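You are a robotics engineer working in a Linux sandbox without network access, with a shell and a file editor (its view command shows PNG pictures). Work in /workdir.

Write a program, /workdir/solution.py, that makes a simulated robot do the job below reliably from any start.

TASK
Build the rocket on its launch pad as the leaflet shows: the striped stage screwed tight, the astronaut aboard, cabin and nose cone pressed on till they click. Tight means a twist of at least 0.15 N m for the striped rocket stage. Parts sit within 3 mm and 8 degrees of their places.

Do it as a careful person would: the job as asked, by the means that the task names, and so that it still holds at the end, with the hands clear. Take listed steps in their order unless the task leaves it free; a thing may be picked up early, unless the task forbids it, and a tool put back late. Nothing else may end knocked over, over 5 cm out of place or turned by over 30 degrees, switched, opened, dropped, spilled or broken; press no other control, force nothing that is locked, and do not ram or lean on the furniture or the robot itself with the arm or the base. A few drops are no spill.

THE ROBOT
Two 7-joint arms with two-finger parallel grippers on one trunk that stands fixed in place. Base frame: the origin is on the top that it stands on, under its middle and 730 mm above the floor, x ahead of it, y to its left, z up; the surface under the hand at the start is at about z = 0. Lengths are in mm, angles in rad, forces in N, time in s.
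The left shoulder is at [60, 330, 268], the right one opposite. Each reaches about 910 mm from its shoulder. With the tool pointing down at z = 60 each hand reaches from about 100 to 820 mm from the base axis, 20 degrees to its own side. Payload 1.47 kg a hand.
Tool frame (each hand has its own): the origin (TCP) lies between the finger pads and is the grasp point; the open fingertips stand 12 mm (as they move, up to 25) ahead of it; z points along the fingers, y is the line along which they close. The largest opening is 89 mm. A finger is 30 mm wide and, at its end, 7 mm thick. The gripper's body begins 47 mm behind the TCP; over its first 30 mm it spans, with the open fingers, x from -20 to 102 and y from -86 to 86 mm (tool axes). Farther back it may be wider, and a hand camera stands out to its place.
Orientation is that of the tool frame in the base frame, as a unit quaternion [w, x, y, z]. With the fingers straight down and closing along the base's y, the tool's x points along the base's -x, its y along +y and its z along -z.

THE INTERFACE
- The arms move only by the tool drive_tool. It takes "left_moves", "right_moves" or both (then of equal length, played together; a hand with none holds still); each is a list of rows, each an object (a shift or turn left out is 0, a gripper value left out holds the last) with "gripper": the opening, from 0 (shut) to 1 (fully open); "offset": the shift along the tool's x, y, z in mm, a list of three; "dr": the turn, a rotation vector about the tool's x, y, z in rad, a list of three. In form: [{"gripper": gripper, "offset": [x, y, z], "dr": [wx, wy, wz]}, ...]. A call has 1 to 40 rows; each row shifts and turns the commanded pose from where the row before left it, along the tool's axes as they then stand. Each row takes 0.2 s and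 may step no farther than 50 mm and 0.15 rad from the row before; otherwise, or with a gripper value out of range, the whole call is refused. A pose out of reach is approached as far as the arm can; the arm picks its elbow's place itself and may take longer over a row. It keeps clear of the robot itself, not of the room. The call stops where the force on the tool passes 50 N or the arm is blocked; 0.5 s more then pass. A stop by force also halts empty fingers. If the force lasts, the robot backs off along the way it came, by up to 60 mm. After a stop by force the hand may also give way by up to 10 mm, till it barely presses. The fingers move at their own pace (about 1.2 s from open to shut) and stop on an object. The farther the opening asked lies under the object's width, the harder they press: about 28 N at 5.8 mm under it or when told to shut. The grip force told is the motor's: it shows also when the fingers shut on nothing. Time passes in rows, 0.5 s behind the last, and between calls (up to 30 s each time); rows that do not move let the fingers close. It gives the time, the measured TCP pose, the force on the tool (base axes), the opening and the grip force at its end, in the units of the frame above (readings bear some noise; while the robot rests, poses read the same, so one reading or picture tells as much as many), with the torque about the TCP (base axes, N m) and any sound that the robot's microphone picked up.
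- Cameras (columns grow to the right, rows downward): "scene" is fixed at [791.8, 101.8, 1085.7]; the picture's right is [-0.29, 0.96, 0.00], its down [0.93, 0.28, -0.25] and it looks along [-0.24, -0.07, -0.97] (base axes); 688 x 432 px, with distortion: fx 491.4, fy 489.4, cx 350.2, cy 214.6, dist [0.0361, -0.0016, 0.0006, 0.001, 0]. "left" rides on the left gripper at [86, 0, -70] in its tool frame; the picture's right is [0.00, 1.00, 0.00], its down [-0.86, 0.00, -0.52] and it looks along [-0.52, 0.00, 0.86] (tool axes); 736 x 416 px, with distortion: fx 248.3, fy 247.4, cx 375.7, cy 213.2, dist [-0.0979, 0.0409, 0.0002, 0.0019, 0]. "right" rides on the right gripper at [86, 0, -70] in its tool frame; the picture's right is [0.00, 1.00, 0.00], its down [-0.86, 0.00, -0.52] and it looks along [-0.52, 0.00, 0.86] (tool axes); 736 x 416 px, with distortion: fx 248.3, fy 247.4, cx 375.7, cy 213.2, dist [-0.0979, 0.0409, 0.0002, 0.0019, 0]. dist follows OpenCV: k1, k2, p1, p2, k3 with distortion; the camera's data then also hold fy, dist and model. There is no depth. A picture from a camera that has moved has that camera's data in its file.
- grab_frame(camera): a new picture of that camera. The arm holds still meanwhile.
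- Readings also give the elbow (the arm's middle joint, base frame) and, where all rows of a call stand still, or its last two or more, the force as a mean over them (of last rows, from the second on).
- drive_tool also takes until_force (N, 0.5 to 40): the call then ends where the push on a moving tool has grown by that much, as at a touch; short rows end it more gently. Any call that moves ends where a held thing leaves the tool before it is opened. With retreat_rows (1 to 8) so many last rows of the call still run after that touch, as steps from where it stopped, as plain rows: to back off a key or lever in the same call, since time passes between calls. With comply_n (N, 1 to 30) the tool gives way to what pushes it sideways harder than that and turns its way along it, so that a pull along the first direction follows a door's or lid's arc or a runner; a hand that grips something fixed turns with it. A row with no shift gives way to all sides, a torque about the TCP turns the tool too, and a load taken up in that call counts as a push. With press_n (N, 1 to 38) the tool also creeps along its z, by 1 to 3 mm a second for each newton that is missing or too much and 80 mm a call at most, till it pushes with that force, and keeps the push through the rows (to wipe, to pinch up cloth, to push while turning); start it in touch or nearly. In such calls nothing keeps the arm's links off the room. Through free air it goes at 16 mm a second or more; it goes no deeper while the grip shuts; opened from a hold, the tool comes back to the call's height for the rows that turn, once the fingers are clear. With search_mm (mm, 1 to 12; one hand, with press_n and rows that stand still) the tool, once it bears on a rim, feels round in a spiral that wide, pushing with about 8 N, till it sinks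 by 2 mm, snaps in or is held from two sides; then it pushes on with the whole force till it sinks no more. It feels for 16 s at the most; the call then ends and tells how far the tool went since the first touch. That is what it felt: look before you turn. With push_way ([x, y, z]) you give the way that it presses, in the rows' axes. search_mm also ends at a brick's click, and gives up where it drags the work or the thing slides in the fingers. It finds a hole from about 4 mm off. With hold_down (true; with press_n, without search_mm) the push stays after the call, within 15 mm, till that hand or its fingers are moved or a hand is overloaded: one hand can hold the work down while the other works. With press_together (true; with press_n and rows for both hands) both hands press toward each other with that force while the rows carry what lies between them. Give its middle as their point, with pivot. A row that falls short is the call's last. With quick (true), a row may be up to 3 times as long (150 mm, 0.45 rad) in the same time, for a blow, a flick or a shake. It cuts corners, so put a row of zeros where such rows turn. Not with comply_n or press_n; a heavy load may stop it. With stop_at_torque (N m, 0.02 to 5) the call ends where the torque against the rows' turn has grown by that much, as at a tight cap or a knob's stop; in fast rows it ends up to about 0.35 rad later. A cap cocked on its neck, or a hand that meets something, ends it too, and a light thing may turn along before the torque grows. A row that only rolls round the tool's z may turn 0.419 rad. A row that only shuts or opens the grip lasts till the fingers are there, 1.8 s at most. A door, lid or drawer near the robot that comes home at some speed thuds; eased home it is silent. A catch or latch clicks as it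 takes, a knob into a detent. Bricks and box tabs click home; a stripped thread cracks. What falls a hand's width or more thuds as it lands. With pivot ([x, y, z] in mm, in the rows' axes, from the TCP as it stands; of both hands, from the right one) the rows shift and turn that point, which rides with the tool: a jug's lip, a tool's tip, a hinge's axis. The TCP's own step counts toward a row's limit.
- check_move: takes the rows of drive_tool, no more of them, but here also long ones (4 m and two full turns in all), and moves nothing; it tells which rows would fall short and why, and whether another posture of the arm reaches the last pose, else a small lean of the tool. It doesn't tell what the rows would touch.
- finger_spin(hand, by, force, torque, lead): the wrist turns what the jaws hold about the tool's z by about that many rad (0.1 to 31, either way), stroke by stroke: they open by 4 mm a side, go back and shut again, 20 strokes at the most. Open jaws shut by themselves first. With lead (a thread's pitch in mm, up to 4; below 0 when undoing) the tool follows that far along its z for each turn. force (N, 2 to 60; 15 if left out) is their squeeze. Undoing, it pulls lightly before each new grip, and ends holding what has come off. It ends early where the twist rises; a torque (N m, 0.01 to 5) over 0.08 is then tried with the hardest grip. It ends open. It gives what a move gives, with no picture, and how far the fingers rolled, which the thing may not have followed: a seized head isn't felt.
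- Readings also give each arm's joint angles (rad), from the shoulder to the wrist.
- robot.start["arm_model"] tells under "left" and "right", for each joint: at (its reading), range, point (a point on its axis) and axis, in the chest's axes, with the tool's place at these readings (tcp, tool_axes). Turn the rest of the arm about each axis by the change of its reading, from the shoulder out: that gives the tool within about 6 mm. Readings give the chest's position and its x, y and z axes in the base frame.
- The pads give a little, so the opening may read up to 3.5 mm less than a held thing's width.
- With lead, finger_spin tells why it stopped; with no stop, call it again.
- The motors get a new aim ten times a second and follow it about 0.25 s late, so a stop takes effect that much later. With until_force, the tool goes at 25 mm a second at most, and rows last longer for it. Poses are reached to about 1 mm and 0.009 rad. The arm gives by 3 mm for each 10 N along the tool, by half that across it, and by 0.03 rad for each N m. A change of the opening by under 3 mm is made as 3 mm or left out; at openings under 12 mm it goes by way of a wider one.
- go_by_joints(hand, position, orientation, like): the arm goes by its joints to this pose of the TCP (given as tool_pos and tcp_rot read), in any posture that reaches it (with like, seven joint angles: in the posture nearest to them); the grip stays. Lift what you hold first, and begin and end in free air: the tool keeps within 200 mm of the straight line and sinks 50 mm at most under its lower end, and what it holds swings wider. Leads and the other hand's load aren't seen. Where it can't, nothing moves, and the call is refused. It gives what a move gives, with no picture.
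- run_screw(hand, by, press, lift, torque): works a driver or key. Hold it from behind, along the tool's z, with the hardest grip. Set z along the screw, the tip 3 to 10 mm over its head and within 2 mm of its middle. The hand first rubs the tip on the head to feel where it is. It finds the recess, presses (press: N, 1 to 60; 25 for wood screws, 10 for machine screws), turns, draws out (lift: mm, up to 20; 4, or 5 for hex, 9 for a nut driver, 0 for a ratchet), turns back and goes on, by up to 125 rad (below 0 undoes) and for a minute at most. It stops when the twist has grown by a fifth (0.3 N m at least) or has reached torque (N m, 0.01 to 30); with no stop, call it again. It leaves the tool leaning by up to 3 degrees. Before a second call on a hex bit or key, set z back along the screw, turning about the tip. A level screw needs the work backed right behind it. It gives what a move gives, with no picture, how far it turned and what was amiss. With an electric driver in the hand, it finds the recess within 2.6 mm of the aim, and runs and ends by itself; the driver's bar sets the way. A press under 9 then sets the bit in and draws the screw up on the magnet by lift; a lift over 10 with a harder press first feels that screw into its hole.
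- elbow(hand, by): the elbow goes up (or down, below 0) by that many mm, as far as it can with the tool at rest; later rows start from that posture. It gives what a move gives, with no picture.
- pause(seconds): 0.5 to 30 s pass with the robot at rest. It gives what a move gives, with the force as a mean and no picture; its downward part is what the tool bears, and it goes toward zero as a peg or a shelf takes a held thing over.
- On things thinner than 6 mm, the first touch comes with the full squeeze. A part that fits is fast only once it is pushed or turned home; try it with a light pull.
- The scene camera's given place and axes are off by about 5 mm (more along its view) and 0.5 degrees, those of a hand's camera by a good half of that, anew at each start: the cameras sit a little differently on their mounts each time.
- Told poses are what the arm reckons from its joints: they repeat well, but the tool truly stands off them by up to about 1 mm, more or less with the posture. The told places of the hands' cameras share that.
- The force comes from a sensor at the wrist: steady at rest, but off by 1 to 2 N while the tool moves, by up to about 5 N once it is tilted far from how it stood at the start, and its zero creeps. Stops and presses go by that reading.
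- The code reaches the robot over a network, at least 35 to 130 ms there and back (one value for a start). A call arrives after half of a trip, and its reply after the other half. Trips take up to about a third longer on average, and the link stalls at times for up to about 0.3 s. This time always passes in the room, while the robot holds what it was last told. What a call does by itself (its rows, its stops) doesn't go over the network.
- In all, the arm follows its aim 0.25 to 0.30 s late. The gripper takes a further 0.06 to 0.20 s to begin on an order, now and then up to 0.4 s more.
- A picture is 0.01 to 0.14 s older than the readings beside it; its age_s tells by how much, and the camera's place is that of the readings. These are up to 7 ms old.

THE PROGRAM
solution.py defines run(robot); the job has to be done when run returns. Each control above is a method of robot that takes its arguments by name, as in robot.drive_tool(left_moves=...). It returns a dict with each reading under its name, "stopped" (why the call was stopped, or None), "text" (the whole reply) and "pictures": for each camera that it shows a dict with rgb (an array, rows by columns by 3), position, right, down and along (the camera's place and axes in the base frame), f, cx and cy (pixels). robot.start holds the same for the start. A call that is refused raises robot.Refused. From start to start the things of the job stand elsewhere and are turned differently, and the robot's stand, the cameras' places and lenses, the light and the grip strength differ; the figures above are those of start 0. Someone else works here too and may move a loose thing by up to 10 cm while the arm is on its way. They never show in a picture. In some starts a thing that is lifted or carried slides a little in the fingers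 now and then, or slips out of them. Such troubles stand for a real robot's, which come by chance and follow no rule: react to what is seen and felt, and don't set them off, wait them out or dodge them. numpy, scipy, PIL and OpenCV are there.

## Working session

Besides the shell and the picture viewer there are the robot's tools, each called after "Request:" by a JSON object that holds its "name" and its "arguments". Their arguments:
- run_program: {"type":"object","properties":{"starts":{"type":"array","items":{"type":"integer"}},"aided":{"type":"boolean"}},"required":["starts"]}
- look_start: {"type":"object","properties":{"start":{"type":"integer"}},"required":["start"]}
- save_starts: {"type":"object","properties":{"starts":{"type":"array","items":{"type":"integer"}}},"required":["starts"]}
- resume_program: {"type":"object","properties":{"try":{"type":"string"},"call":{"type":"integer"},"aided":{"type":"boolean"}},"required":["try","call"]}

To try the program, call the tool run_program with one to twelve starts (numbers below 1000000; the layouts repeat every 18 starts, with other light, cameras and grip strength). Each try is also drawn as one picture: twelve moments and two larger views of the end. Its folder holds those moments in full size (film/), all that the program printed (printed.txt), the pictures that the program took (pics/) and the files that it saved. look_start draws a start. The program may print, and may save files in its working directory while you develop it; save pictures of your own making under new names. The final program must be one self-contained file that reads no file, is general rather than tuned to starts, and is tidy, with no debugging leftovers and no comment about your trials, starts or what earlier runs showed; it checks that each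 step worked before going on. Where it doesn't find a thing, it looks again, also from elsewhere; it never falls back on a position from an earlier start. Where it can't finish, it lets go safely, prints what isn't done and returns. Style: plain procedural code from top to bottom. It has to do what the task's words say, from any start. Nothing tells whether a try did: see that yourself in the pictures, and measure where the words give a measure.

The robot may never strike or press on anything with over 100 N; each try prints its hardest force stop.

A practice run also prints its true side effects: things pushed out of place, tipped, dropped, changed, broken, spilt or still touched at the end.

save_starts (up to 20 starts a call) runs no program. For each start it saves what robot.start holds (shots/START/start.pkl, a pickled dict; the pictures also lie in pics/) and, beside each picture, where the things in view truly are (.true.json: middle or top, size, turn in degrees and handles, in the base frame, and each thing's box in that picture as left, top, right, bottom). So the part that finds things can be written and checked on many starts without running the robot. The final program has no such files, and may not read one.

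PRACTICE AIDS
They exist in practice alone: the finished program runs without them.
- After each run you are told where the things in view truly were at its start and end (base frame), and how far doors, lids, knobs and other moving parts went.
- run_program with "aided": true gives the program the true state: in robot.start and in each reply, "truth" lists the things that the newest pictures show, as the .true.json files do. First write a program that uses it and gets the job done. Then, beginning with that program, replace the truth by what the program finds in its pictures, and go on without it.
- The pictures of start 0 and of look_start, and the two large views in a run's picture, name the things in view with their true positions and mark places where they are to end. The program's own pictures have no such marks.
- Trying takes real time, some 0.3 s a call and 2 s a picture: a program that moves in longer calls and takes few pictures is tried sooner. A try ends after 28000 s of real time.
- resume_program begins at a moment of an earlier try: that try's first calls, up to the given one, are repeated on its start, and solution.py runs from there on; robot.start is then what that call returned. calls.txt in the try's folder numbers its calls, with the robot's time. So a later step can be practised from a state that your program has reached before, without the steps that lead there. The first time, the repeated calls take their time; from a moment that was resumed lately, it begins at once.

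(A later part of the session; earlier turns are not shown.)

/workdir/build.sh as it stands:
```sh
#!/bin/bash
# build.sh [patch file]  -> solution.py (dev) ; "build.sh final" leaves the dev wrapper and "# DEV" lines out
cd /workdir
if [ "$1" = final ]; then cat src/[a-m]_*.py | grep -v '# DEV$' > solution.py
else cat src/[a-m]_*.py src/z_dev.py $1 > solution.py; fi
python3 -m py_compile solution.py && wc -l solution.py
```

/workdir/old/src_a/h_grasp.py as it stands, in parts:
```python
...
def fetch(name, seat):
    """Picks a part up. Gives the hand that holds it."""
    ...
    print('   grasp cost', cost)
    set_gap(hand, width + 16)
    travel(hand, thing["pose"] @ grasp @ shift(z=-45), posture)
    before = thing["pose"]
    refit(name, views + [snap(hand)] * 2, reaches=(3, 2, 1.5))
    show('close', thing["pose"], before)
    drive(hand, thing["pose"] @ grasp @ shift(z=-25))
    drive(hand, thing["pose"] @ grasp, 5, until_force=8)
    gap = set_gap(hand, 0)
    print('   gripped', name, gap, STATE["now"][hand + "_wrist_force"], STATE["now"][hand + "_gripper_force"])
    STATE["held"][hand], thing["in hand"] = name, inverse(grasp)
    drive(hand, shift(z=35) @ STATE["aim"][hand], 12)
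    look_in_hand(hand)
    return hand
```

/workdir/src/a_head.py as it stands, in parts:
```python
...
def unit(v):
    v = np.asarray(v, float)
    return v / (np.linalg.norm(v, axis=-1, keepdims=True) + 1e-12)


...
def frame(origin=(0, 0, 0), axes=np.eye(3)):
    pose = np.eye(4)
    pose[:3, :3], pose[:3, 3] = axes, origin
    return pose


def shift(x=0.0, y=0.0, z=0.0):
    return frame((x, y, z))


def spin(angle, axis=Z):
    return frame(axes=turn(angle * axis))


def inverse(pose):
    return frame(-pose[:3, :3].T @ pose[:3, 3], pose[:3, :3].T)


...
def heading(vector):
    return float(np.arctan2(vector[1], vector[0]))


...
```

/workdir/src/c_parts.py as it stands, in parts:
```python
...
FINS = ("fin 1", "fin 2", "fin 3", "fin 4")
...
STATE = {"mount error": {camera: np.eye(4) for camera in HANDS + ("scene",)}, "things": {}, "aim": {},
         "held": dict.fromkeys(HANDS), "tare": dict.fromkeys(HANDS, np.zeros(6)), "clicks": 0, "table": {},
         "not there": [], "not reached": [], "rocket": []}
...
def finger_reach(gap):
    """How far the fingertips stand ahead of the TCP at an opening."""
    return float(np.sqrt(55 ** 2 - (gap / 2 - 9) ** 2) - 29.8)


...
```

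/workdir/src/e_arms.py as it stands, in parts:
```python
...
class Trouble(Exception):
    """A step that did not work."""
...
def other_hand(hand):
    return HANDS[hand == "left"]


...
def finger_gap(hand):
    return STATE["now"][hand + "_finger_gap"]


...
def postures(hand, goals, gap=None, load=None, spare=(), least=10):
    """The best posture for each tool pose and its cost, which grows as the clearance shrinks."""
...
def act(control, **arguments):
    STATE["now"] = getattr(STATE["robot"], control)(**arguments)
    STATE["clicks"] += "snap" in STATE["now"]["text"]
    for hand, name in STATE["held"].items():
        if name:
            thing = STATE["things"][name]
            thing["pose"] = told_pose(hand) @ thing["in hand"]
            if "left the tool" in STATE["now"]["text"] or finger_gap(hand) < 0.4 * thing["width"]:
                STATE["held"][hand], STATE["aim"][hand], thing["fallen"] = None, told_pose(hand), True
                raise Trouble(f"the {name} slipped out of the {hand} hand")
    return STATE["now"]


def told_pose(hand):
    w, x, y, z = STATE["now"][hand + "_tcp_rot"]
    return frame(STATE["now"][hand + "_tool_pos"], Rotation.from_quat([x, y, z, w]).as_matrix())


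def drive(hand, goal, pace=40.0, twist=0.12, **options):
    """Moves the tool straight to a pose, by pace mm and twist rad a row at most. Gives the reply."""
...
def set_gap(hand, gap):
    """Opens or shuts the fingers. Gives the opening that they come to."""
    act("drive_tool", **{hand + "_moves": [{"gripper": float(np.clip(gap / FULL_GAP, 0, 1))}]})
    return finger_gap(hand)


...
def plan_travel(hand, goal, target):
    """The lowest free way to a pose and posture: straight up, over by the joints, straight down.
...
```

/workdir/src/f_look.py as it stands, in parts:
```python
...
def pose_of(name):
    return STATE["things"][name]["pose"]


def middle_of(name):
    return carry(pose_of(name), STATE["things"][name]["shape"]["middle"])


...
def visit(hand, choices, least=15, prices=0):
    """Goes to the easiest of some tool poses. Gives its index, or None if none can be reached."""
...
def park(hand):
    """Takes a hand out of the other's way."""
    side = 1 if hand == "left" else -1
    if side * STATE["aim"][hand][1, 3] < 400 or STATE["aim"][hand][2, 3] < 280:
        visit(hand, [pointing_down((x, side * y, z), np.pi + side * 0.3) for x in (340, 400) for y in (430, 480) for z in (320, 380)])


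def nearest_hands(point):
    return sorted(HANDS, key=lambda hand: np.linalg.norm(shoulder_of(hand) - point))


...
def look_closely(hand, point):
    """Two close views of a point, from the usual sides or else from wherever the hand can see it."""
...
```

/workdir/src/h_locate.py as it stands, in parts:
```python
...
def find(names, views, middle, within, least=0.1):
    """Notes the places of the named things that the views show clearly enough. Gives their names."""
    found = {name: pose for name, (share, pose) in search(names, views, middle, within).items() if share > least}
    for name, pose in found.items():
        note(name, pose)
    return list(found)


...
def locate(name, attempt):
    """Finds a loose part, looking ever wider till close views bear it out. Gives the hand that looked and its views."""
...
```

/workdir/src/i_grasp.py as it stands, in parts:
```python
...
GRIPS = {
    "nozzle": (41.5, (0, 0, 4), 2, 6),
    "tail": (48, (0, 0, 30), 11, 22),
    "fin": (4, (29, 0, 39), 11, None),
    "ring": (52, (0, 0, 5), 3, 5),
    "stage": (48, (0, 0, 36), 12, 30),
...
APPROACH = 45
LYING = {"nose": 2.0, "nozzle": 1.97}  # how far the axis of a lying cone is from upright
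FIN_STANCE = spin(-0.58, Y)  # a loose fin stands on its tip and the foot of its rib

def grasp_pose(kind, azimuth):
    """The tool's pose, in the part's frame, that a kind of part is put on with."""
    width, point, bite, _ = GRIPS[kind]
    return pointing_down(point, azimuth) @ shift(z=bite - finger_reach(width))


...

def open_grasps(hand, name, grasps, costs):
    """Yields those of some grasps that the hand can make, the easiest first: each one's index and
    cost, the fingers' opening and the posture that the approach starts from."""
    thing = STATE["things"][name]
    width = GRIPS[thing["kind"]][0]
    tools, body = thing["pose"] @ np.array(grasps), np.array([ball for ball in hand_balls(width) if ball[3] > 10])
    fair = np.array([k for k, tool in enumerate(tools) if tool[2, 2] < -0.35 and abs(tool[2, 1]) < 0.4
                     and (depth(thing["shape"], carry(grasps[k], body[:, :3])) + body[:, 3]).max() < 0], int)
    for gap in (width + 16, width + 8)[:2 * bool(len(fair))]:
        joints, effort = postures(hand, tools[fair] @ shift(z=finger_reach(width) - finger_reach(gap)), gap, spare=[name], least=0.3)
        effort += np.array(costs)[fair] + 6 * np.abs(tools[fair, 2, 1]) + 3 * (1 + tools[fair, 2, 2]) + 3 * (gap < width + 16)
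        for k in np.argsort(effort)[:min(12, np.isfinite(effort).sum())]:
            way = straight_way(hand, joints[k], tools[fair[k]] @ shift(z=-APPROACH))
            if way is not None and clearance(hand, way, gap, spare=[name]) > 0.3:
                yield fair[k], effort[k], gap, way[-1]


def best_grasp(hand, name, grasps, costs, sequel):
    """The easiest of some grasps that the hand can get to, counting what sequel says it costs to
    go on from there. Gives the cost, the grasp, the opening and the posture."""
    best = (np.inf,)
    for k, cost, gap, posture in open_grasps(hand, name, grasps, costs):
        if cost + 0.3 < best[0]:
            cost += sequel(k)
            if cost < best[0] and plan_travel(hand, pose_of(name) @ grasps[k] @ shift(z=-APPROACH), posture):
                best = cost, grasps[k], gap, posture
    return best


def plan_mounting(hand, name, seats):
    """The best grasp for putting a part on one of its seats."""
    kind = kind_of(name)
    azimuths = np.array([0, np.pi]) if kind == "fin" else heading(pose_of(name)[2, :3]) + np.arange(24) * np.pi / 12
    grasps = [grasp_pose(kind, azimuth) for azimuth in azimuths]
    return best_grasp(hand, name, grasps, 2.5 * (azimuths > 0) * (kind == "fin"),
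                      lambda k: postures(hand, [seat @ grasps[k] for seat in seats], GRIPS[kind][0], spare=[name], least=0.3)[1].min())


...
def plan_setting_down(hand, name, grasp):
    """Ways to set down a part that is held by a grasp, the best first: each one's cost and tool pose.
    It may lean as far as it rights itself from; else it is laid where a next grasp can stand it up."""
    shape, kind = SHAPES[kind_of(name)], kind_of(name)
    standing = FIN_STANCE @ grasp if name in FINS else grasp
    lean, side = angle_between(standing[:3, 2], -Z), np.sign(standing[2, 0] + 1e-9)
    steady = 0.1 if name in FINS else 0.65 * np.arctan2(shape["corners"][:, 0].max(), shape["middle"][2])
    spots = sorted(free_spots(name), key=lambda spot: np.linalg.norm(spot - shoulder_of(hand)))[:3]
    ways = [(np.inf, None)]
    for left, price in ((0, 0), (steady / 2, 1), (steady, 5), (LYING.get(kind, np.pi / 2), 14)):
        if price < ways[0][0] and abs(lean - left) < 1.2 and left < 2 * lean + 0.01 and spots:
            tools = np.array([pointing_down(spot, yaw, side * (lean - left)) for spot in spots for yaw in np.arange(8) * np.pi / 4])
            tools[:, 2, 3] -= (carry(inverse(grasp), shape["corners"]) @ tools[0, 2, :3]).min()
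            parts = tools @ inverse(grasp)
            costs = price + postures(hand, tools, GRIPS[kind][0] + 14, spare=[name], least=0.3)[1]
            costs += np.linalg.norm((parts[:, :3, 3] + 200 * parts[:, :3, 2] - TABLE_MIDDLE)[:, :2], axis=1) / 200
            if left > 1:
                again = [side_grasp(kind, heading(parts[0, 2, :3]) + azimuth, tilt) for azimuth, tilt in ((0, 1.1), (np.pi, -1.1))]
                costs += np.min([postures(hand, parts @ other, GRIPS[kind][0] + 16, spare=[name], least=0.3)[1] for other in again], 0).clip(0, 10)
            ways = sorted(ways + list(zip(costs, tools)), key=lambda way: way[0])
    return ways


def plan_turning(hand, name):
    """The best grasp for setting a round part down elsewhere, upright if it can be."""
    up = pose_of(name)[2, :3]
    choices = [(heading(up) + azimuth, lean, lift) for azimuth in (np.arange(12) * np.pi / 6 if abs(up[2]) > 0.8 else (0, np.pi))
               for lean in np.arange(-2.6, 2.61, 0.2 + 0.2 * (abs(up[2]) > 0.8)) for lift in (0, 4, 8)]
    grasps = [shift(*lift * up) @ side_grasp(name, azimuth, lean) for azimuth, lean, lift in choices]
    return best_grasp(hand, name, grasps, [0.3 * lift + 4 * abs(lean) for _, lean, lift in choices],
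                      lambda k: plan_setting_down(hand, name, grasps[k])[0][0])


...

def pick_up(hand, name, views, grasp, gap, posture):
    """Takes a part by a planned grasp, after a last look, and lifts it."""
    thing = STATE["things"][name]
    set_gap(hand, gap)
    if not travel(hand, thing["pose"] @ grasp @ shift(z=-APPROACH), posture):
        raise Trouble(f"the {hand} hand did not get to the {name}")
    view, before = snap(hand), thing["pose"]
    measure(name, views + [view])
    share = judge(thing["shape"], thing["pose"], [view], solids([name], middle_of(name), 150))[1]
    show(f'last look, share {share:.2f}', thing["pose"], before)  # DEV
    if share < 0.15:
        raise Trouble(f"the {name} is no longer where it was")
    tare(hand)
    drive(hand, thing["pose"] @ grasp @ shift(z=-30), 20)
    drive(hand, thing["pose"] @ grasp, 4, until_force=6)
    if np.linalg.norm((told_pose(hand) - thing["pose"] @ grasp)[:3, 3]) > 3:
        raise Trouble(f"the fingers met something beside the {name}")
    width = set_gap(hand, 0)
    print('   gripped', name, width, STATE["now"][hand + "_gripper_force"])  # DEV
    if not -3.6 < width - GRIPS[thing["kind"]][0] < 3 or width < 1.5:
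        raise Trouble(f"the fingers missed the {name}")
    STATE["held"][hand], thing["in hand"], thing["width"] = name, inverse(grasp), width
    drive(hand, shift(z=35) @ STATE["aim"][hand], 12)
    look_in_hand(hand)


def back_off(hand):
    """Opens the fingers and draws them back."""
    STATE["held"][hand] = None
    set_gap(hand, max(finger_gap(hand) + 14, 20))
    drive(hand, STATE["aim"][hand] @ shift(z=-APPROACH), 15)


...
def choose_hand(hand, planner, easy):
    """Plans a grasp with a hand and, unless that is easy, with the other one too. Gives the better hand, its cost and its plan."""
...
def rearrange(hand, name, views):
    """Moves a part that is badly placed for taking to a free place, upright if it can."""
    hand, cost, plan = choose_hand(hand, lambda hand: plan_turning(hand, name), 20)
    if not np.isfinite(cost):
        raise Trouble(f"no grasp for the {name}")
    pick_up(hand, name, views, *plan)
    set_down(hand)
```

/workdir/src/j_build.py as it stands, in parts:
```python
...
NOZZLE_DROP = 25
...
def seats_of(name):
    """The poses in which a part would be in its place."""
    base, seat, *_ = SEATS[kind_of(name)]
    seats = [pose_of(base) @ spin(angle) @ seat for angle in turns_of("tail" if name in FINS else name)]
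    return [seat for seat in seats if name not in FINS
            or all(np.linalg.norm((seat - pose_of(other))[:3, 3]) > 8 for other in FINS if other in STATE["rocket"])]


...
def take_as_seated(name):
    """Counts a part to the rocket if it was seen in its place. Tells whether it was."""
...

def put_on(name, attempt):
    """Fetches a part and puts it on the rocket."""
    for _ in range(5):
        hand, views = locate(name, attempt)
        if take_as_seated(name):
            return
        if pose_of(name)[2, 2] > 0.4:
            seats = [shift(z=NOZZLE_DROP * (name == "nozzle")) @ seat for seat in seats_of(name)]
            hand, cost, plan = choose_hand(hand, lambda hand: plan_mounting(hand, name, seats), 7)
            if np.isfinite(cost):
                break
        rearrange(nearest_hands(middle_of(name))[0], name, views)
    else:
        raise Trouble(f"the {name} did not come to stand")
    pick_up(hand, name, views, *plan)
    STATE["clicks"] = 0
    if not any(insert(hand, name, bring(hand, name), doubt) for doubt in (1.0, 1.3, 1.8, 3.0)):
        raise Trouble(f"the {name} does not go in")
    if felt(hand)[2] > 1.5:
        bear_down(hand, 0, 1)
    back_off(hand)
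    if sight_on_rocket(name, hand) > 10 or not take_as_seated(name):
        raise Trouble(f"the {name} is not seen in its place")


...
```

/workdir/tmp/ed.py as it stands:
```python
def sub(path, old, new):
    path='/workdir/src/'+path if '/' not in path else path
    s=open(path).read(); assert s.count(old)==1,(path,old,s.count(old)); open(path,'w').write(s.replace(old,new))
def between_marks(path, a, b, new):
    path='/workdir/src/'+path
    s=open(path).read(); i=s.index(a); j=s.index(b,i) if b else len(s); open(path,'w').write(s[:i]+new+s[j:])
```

```bash
cd /workdir && python - <<'EOF'
exec(open('tmp/ed.py').read())
sub('e_arms.py','''    for hand, name in STATE["held"].items():
        if name:
            thing = STATE["things"][name]
            thing["pose"] = told_pose(hand) @ thing["in hand"]
''','''    for hand, name in STATE["held"].items():
        if name:
            thing = STATE["things"][name]
            if hand + "_moves" in arguments or arguments.get("hand") == hand:
                thing["pose"] = told_pose(hand) @ thing["in hand"]
''')
sub('i_grasp.py','''FIN_STANCE =''','''FIN_SPAN = 45  # from the back of a fin's rib to its outer edge
FIN_STANCE =''')
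sub('i_grasp.py','''def open_grasps(hand, name, grasps, costs):''','''def open_grasps(hand, name, grasps, costs, width):''')
sub('i_grasp.py','''    thing = STATE["things"][name]
    width = GRIPS[thing["kind"]][0]
    tools,''','''    thing = STATE["things"][name]
    tools,''')
between_marks('i_grasp.py','def best_grasp','def plan_mounting','''def best_grasp(hand, name, grasps, costs, width, sequel):
    """The easiest of some grasps that the hand can get to, counting what sequel says it costs to
    go on from there. Gives the cost, the grasp, the part's width in it, the opening and the posture."""
    best = (np.inf,)
    for k, cost, gap, posture in open_grasps(hand, name, grasps, costs, width):
        if cost + 0.3 < best[0]:
            cost += sequel(k)
            if cost < best[0] and plan_travel(hand, pose_of(name) @ grasps[k] @ shift(z=-APPROACH), posture):
                best = cost, grasps[k], width, gap, posture
    return best


''')
sub('i_grasp.py','''2.5 * (azimuths > 0) * (kind == "fin"),
''','''2.5 * (azimuths > 0) * (kind == "fin"), GRIPS[kind][0],
''')
sub('i_grasp.py','''for _, lean, lift in choices],
                      lambda k: plan_setting_down(hand, name, grasps[k])[0][0])
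''','''for _, lean, lift in choices], GRIPS[name][0],
                      lambda k: plan_setting_down(hand, name, grasps[k])[0][0])


def plan_edge_grasp(hand, name):
    """The best grasp for taking a fin that lies flat by its edges, clear of where it is put on by."""
    up, lifts = np.sign(pose_of(name)[2, 1]) * Y, np.arange(0, 3.1, 0.75)
    across = frame((FIN_SPAN / 2, 0, 15), np.array([-Z, np.cross(up, Z), -up]).T)
    grasps = [across @ shift(z=2.5 - lift - finger_reach(FIN_SPAN)) for lift in lifts]
    return best_grasp(hand, name, grasps, 2 * lifts, FIN_SPAN, lambda k: 0)
''')
sub('i_grasp.py','''            if left > 1:
''','''            if left > 1 and name not in FINS:
''')
sub('i_grasp.py','''def pick_up(hand, name, views, grasp, gap, posture):
    """Takes a part by a planned grasp, after a last look, and lifts it."""''','''def pick_up(hand, name, views, grasp, width, gap, posture):
    """Takes a part by a planned grasp, after a last look, and lifts it. If the other hand holds it, that lets go."""''')
between_marks('i_grasp.py','    width = set_gap(hand, 0)\n','    drive(hand, shift(z=35)','''    gap = set_gap(hand, 0)
    print('   gripped', name, gap, STATE["now"][hand + "_gripper_force"])  # DEV
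    if not max(width - 3.6, 1.5) < gap < width + 3:
        raise Trouble(f"the fingers missed the {name}")
    if STATE["held"][other_hand(hand)]:
        back_off(other_hand(hand))
    STATE["held"][hand], thing["in hand"], thing["width"] = name, inverse(grasp), gap
''')
open('src/i_grasp.py','a').write('''

def hold_out(hand, name, views):
    """Takes a fin that lies flat and holds it upright for the other hand. Gives that hand and its views of the fin."""
    giver, cost, plan = choose_hand(hand, lambda hand: plan_edge_grasp(hand, name), 20)
    if not np.isfinite(cost):
        raise Trouble(f"no grasp for the {name}")
    pick_up(giver, name, views, *plan)
    taker, side, grasp = other_hand(giver), (1 if giver == "left" else -1), inverse(STATE["things"][name]["in hand"])
    poses = np.array([shift(x, side * y, 190) @ spin(-side * angle - heading(grasp[:3, 2])) for x in (440, 520) for y in (-120, 0, 120) for angle in (0.8, 1.2, 1.6)])
    prices = np.min([postures(taker, poses @ grasp_pose("fin", azimuth))[1] for azimuth in (0, np.pi)], 0)
    if visit(giver, poses @ grasp, prices=prices) is None:
        raise Trouble(f"the {giver} hand can't hold out the {name}")
    views = look_closely(taker, middle_of(name))
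    if not views or not find([name], views, middle_of(name), 30):
        raise Trouble(f"the {name} is not seen in the {giver} hand")
    return taker, views
''')
between_marks('j_build.py','def put_on','    STATE["clicks"] = 0','''def fetch(name, attempt):
    """Takes a part in the grasp that it is put on with, after standing it up where that is needed.
    Gives the hand, or None if the part is in its place already."""
    seats = [shift(z=NOZZLE_DROP * (name == "nozzle")) @ seat for seat in seats_of(name)]
    for _ in range(5):
        (hand, views), cost = locate(name, attempt), np.inf
        if take_as_seated(name):
            return None
        if pose_of(name)[2, 2] > 0.4:
            hand, cost, plan = choose_hand(hand, lambda hand: plan_mounting(hand, name, seats), 7)
        if name in FINS and np.isinf(cost):
            hand, views = hold_out(hand, name, views)
            cost, *plan = plan_mounting(hand, name, seats)
            if np.isinf(cost):
                raise Trouble(f"the {hand} hand can't take over the {name}")
        if name in FINS or cost < 25 or np.isfinite(cost) and cost < plan_turning(hand, name)[0] + 12:
            pick_up(hand, name, views, *plan)
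            park(other_hand(hand))
            return hand
        rearrange(nearest_hands(middle_of(name))[0], name, views)
    raise Trouble(f"the {name} did not come to stand")


def put_on(name, attempt):
    """Fetches a part and puts it on the rocket."""
    hand = fetch(name, attempt)
    if hand is None:
        return
''')
EOF
cat > tmp/drop.py <<'EOF'
# dev: lets parts slip on purpose. DROPS: name -> list of (where, x, y)
DROPS = {'fin 1': ['carry'], 'fin 2': ['lift']}
_bring = bring
def bring(hand, name):
    if DROPS.get(name):
        how = DROPS[name].pop(0); aim = STATE['aim'][hand]
        if how == 'carry':
            drive(hand, shift(*(0.5 * (middle_of('pad') - aim[:3, 3]) * [1, 1, 0] + 40 * Z)) @ aim)
        elif how == 'pad':
            drive(hand, shift(z=110) @ aim); drive(hand, shift(*(unit((middle_of('pad') - aim[:3, 3]) * [1, 1, 0]) * -45 + (middle_of('pad') - aim[:3, 3]) * [1, 1, 0] + 110 * Z)) @ aim)
        elif how == 'over':
            _bring(hand, name)
        print('DROP', name, how, middle_of(name))
        STATE['robot'].drive_tool(**{hand + '_moves': [{'gripper': min(1, (finger_gap(hand) + 30) / 89)}]})
        set_gap(hand, 0)
    return _bring(hand, name)
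STOP_AT = 5
EOF
bash build.sh tmp/drop.py; grep '== 3' runs/025_start3[04]/log.txt
```

```text
2048 solution.py
runs/025_start30/log.txt:== 3 put_on fin 1 time 234.8 call 137 real 351 shots 48
runs/025_start34/log.txt:== 3 put_on fin 1 time 218.5 call 122 real 340 shots 36
```

```bash
cd /workdir && ls && cat build.sh && cat tmp/drop.py && wc -l src/*.py
```

```text
__pycache__
build.sh
ckpt
old
pics
runs
shots
solution.py
src
start0
tmp
#!/bin/bash
# build.sh [patch file]  -> solution.py (dev) ; "build.sh final" leaves the dev wrapper and "# DEV" lines out
cd /workdir
if [ "$1" = final ]; then cat src/[a-m]_*.py | grep -v '# DEV$' > solution.py
else cat src/[a-m]_*.py src/z_dev.py $1 > solution.py; fi
python3 -m py_compile solution.py && wc -l solution.py
# dev: lets parts slip on purpose. DROPS: name -> list of (where, x, y)
DROPS = {'fin 1': ['carry'], 'fin 2': ['lift']}
_bring = bring
def bring(hand, name):
    if DROPS.get(name):
        how = DROPS[name].pop(0); aim = STATE['aim'][hand]
        if how == 'carry':
            drive(hand, shift(*(0.5 * (middle_of('pad') - aim[:3, 3]) * [1, 1, 0] + 40 * Z)) @ aim)
        elif how == 'pad':
            drive(hand, shift(z=110) @ aim); drive(hand, shift(*(unit((middle_of('pad') - aim[:3, 3]) * [1, 1, 0]) * -45 + (middle_of('pad') - aim[:3, 3]) * [1, 1, 0] + 110 * Z)) @ aim)
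        elif how == 'over':
            _bring(hand, name)
        print('DROP', name, how, middle_of(name))
        STATE['robot'].drive_tool(**{hand + '_moves': [{'gripper': min(1, (finger_gap(hand) + 30) / 89)}]})
        set_gap(hand, 0)
    return _bring(hand, name)
STOP_AT = 5
    85 src/a_head.py
   167 src/b_shapes.py
    82 src/c_parts.py
   123 src/d_vision.py
   321 src/e_arms.py
   115 src/f_look.py
   267 src/g_find.py
   181 src/h_locate.py
   253 src/i_grasp.py
   274 src/j_build.py
    49 src/m_main.py
   114 src/z_dev.py
  2031 total
```

Request:
{"name": "resume_program", "arguments": {"try": "025_start30", "call": 137, "aided": true}}

```text
start 30: the program ran to its end; ended at 347 s after 74 calls; force stops 0; side effects: none; picture: runs/026_start30/film.png
truly, at the start (base frame, mm): launch pad middle [450.0, -32.0, 52.0], turned 125.0 degrees; rocket nozzle middle [512.0, -485.0, 20.0], turned 153.0 degrees; slotted tail section middle [639.0, -353.0, 27.0], turned 143.0 degrees; locking ring middle [384.0, -224.0, 17.0], turned 138.0 degrees; rocket fin middle [586.0, 252.0, 43.0], turned 100.0 degrees; rocket fin middle [537.0, 244.0, 43.0], turned 100.0 degrees; rocket fin middle [488.0, 236.0, 43.0], turned 100.0 degrees; rocket fin middle [438.0, 227.0, 43.0], turned 100.0 degrees; astronaut figure middle [655.0, 121.0, 23.0], turned -166.0 degrees; striped rocket stage middle [588.0, -131.0, 29.0], turned -175.0 degrees; rocket cabin middle [656.0, 425.0, 26.0], turned -60.0 degrees; nose cone middle [485.0, 108.0, 20.0], turned -35.0 degrees; fin board middle [512.0, 302.0, 17.0], turned 100.0 degrees; hull board middle [471.0, -350.0, 6.0], turned 85.0 degrees; toy rocket leaflet middle [198.0, -2.0, 133.0],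 turned 93.0 degrees; green lead plug middle [281.0, 502.0, 7.0], turned 90.0 degrees
truly, at the end (base frame, mm): launch pad middle [393.0, -76.0, 52.0], turned 126.0 degrees; rocket nozzle middle [393.0, -76.0, 24.0], turned -77.0 degrees; slotted tail section middle [394.0, -76.0, 58.0], turned -145.0 degrees; locking ring middle [384.0, -224.0, 17.0], turned 138.0 degrees; rocket fin middle [534.0, 105.0, 3.0], turned 9.0 degrees; rocket fin middle [537.0, 244.0, 43.0], turned 99.0 degrees; rocket fin middle [487.0, 236.0, 43.0], turned 100.0 degrees; rocket fin middle [438.0, 227.0, 43.0], turned 100.0 degrees; astronaut figure middle [655.0, 121.0, 23.0], turned -166.0 degrees; striped rocket stage middle [588.0, -131.0, 29.0], turned -175.0 degrees; rocket cabin middle [655.0, 425.0, 26.0], turned -59.0 degrees; nose cone middle [491.0, 139.0, 19.0], turned 52.0 degrees; toy rocket leaflet middle [198.0, -2.0, 133.0], turned 93.0 degrees; green test lead middle [381.0, 540.0, 3.0]; green lead plug middle [281.0, 502.0, 7.0], turned 90.0 degrees; fin board middle [512.0, 302.0, 17.0], turned 99.0 degrees
resumed /workdir/ckpt/234.8_400_392.pkl 0.8000000000000114
DROP fin 1 carry [489.53  84.95 118.27]
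put_on fin 1: the fin 1 slipped out of the left hand
TRUTH moved nose cone [485. 108.  20.] [492. 139.  19.] at 269.1 step fin 1
put_on fin 1: the fin 1 slipped out of the left hand
put_on fin 1: no grasp for the fin 1
put_on fin 1: no grasp for the fin 1
put_on fin 1: no grasp for the fin 1
Not done: put_on fin 1, put_on fin 2, put_on fin 3, put_on fin 4, put_on ring, put_on stage, screw_tight stage, put_on cabin, press_home cabin, put_on astronaut, put_on nose, press_home nose
real 123 cpu 21 pictures 20 sim 346.8
```

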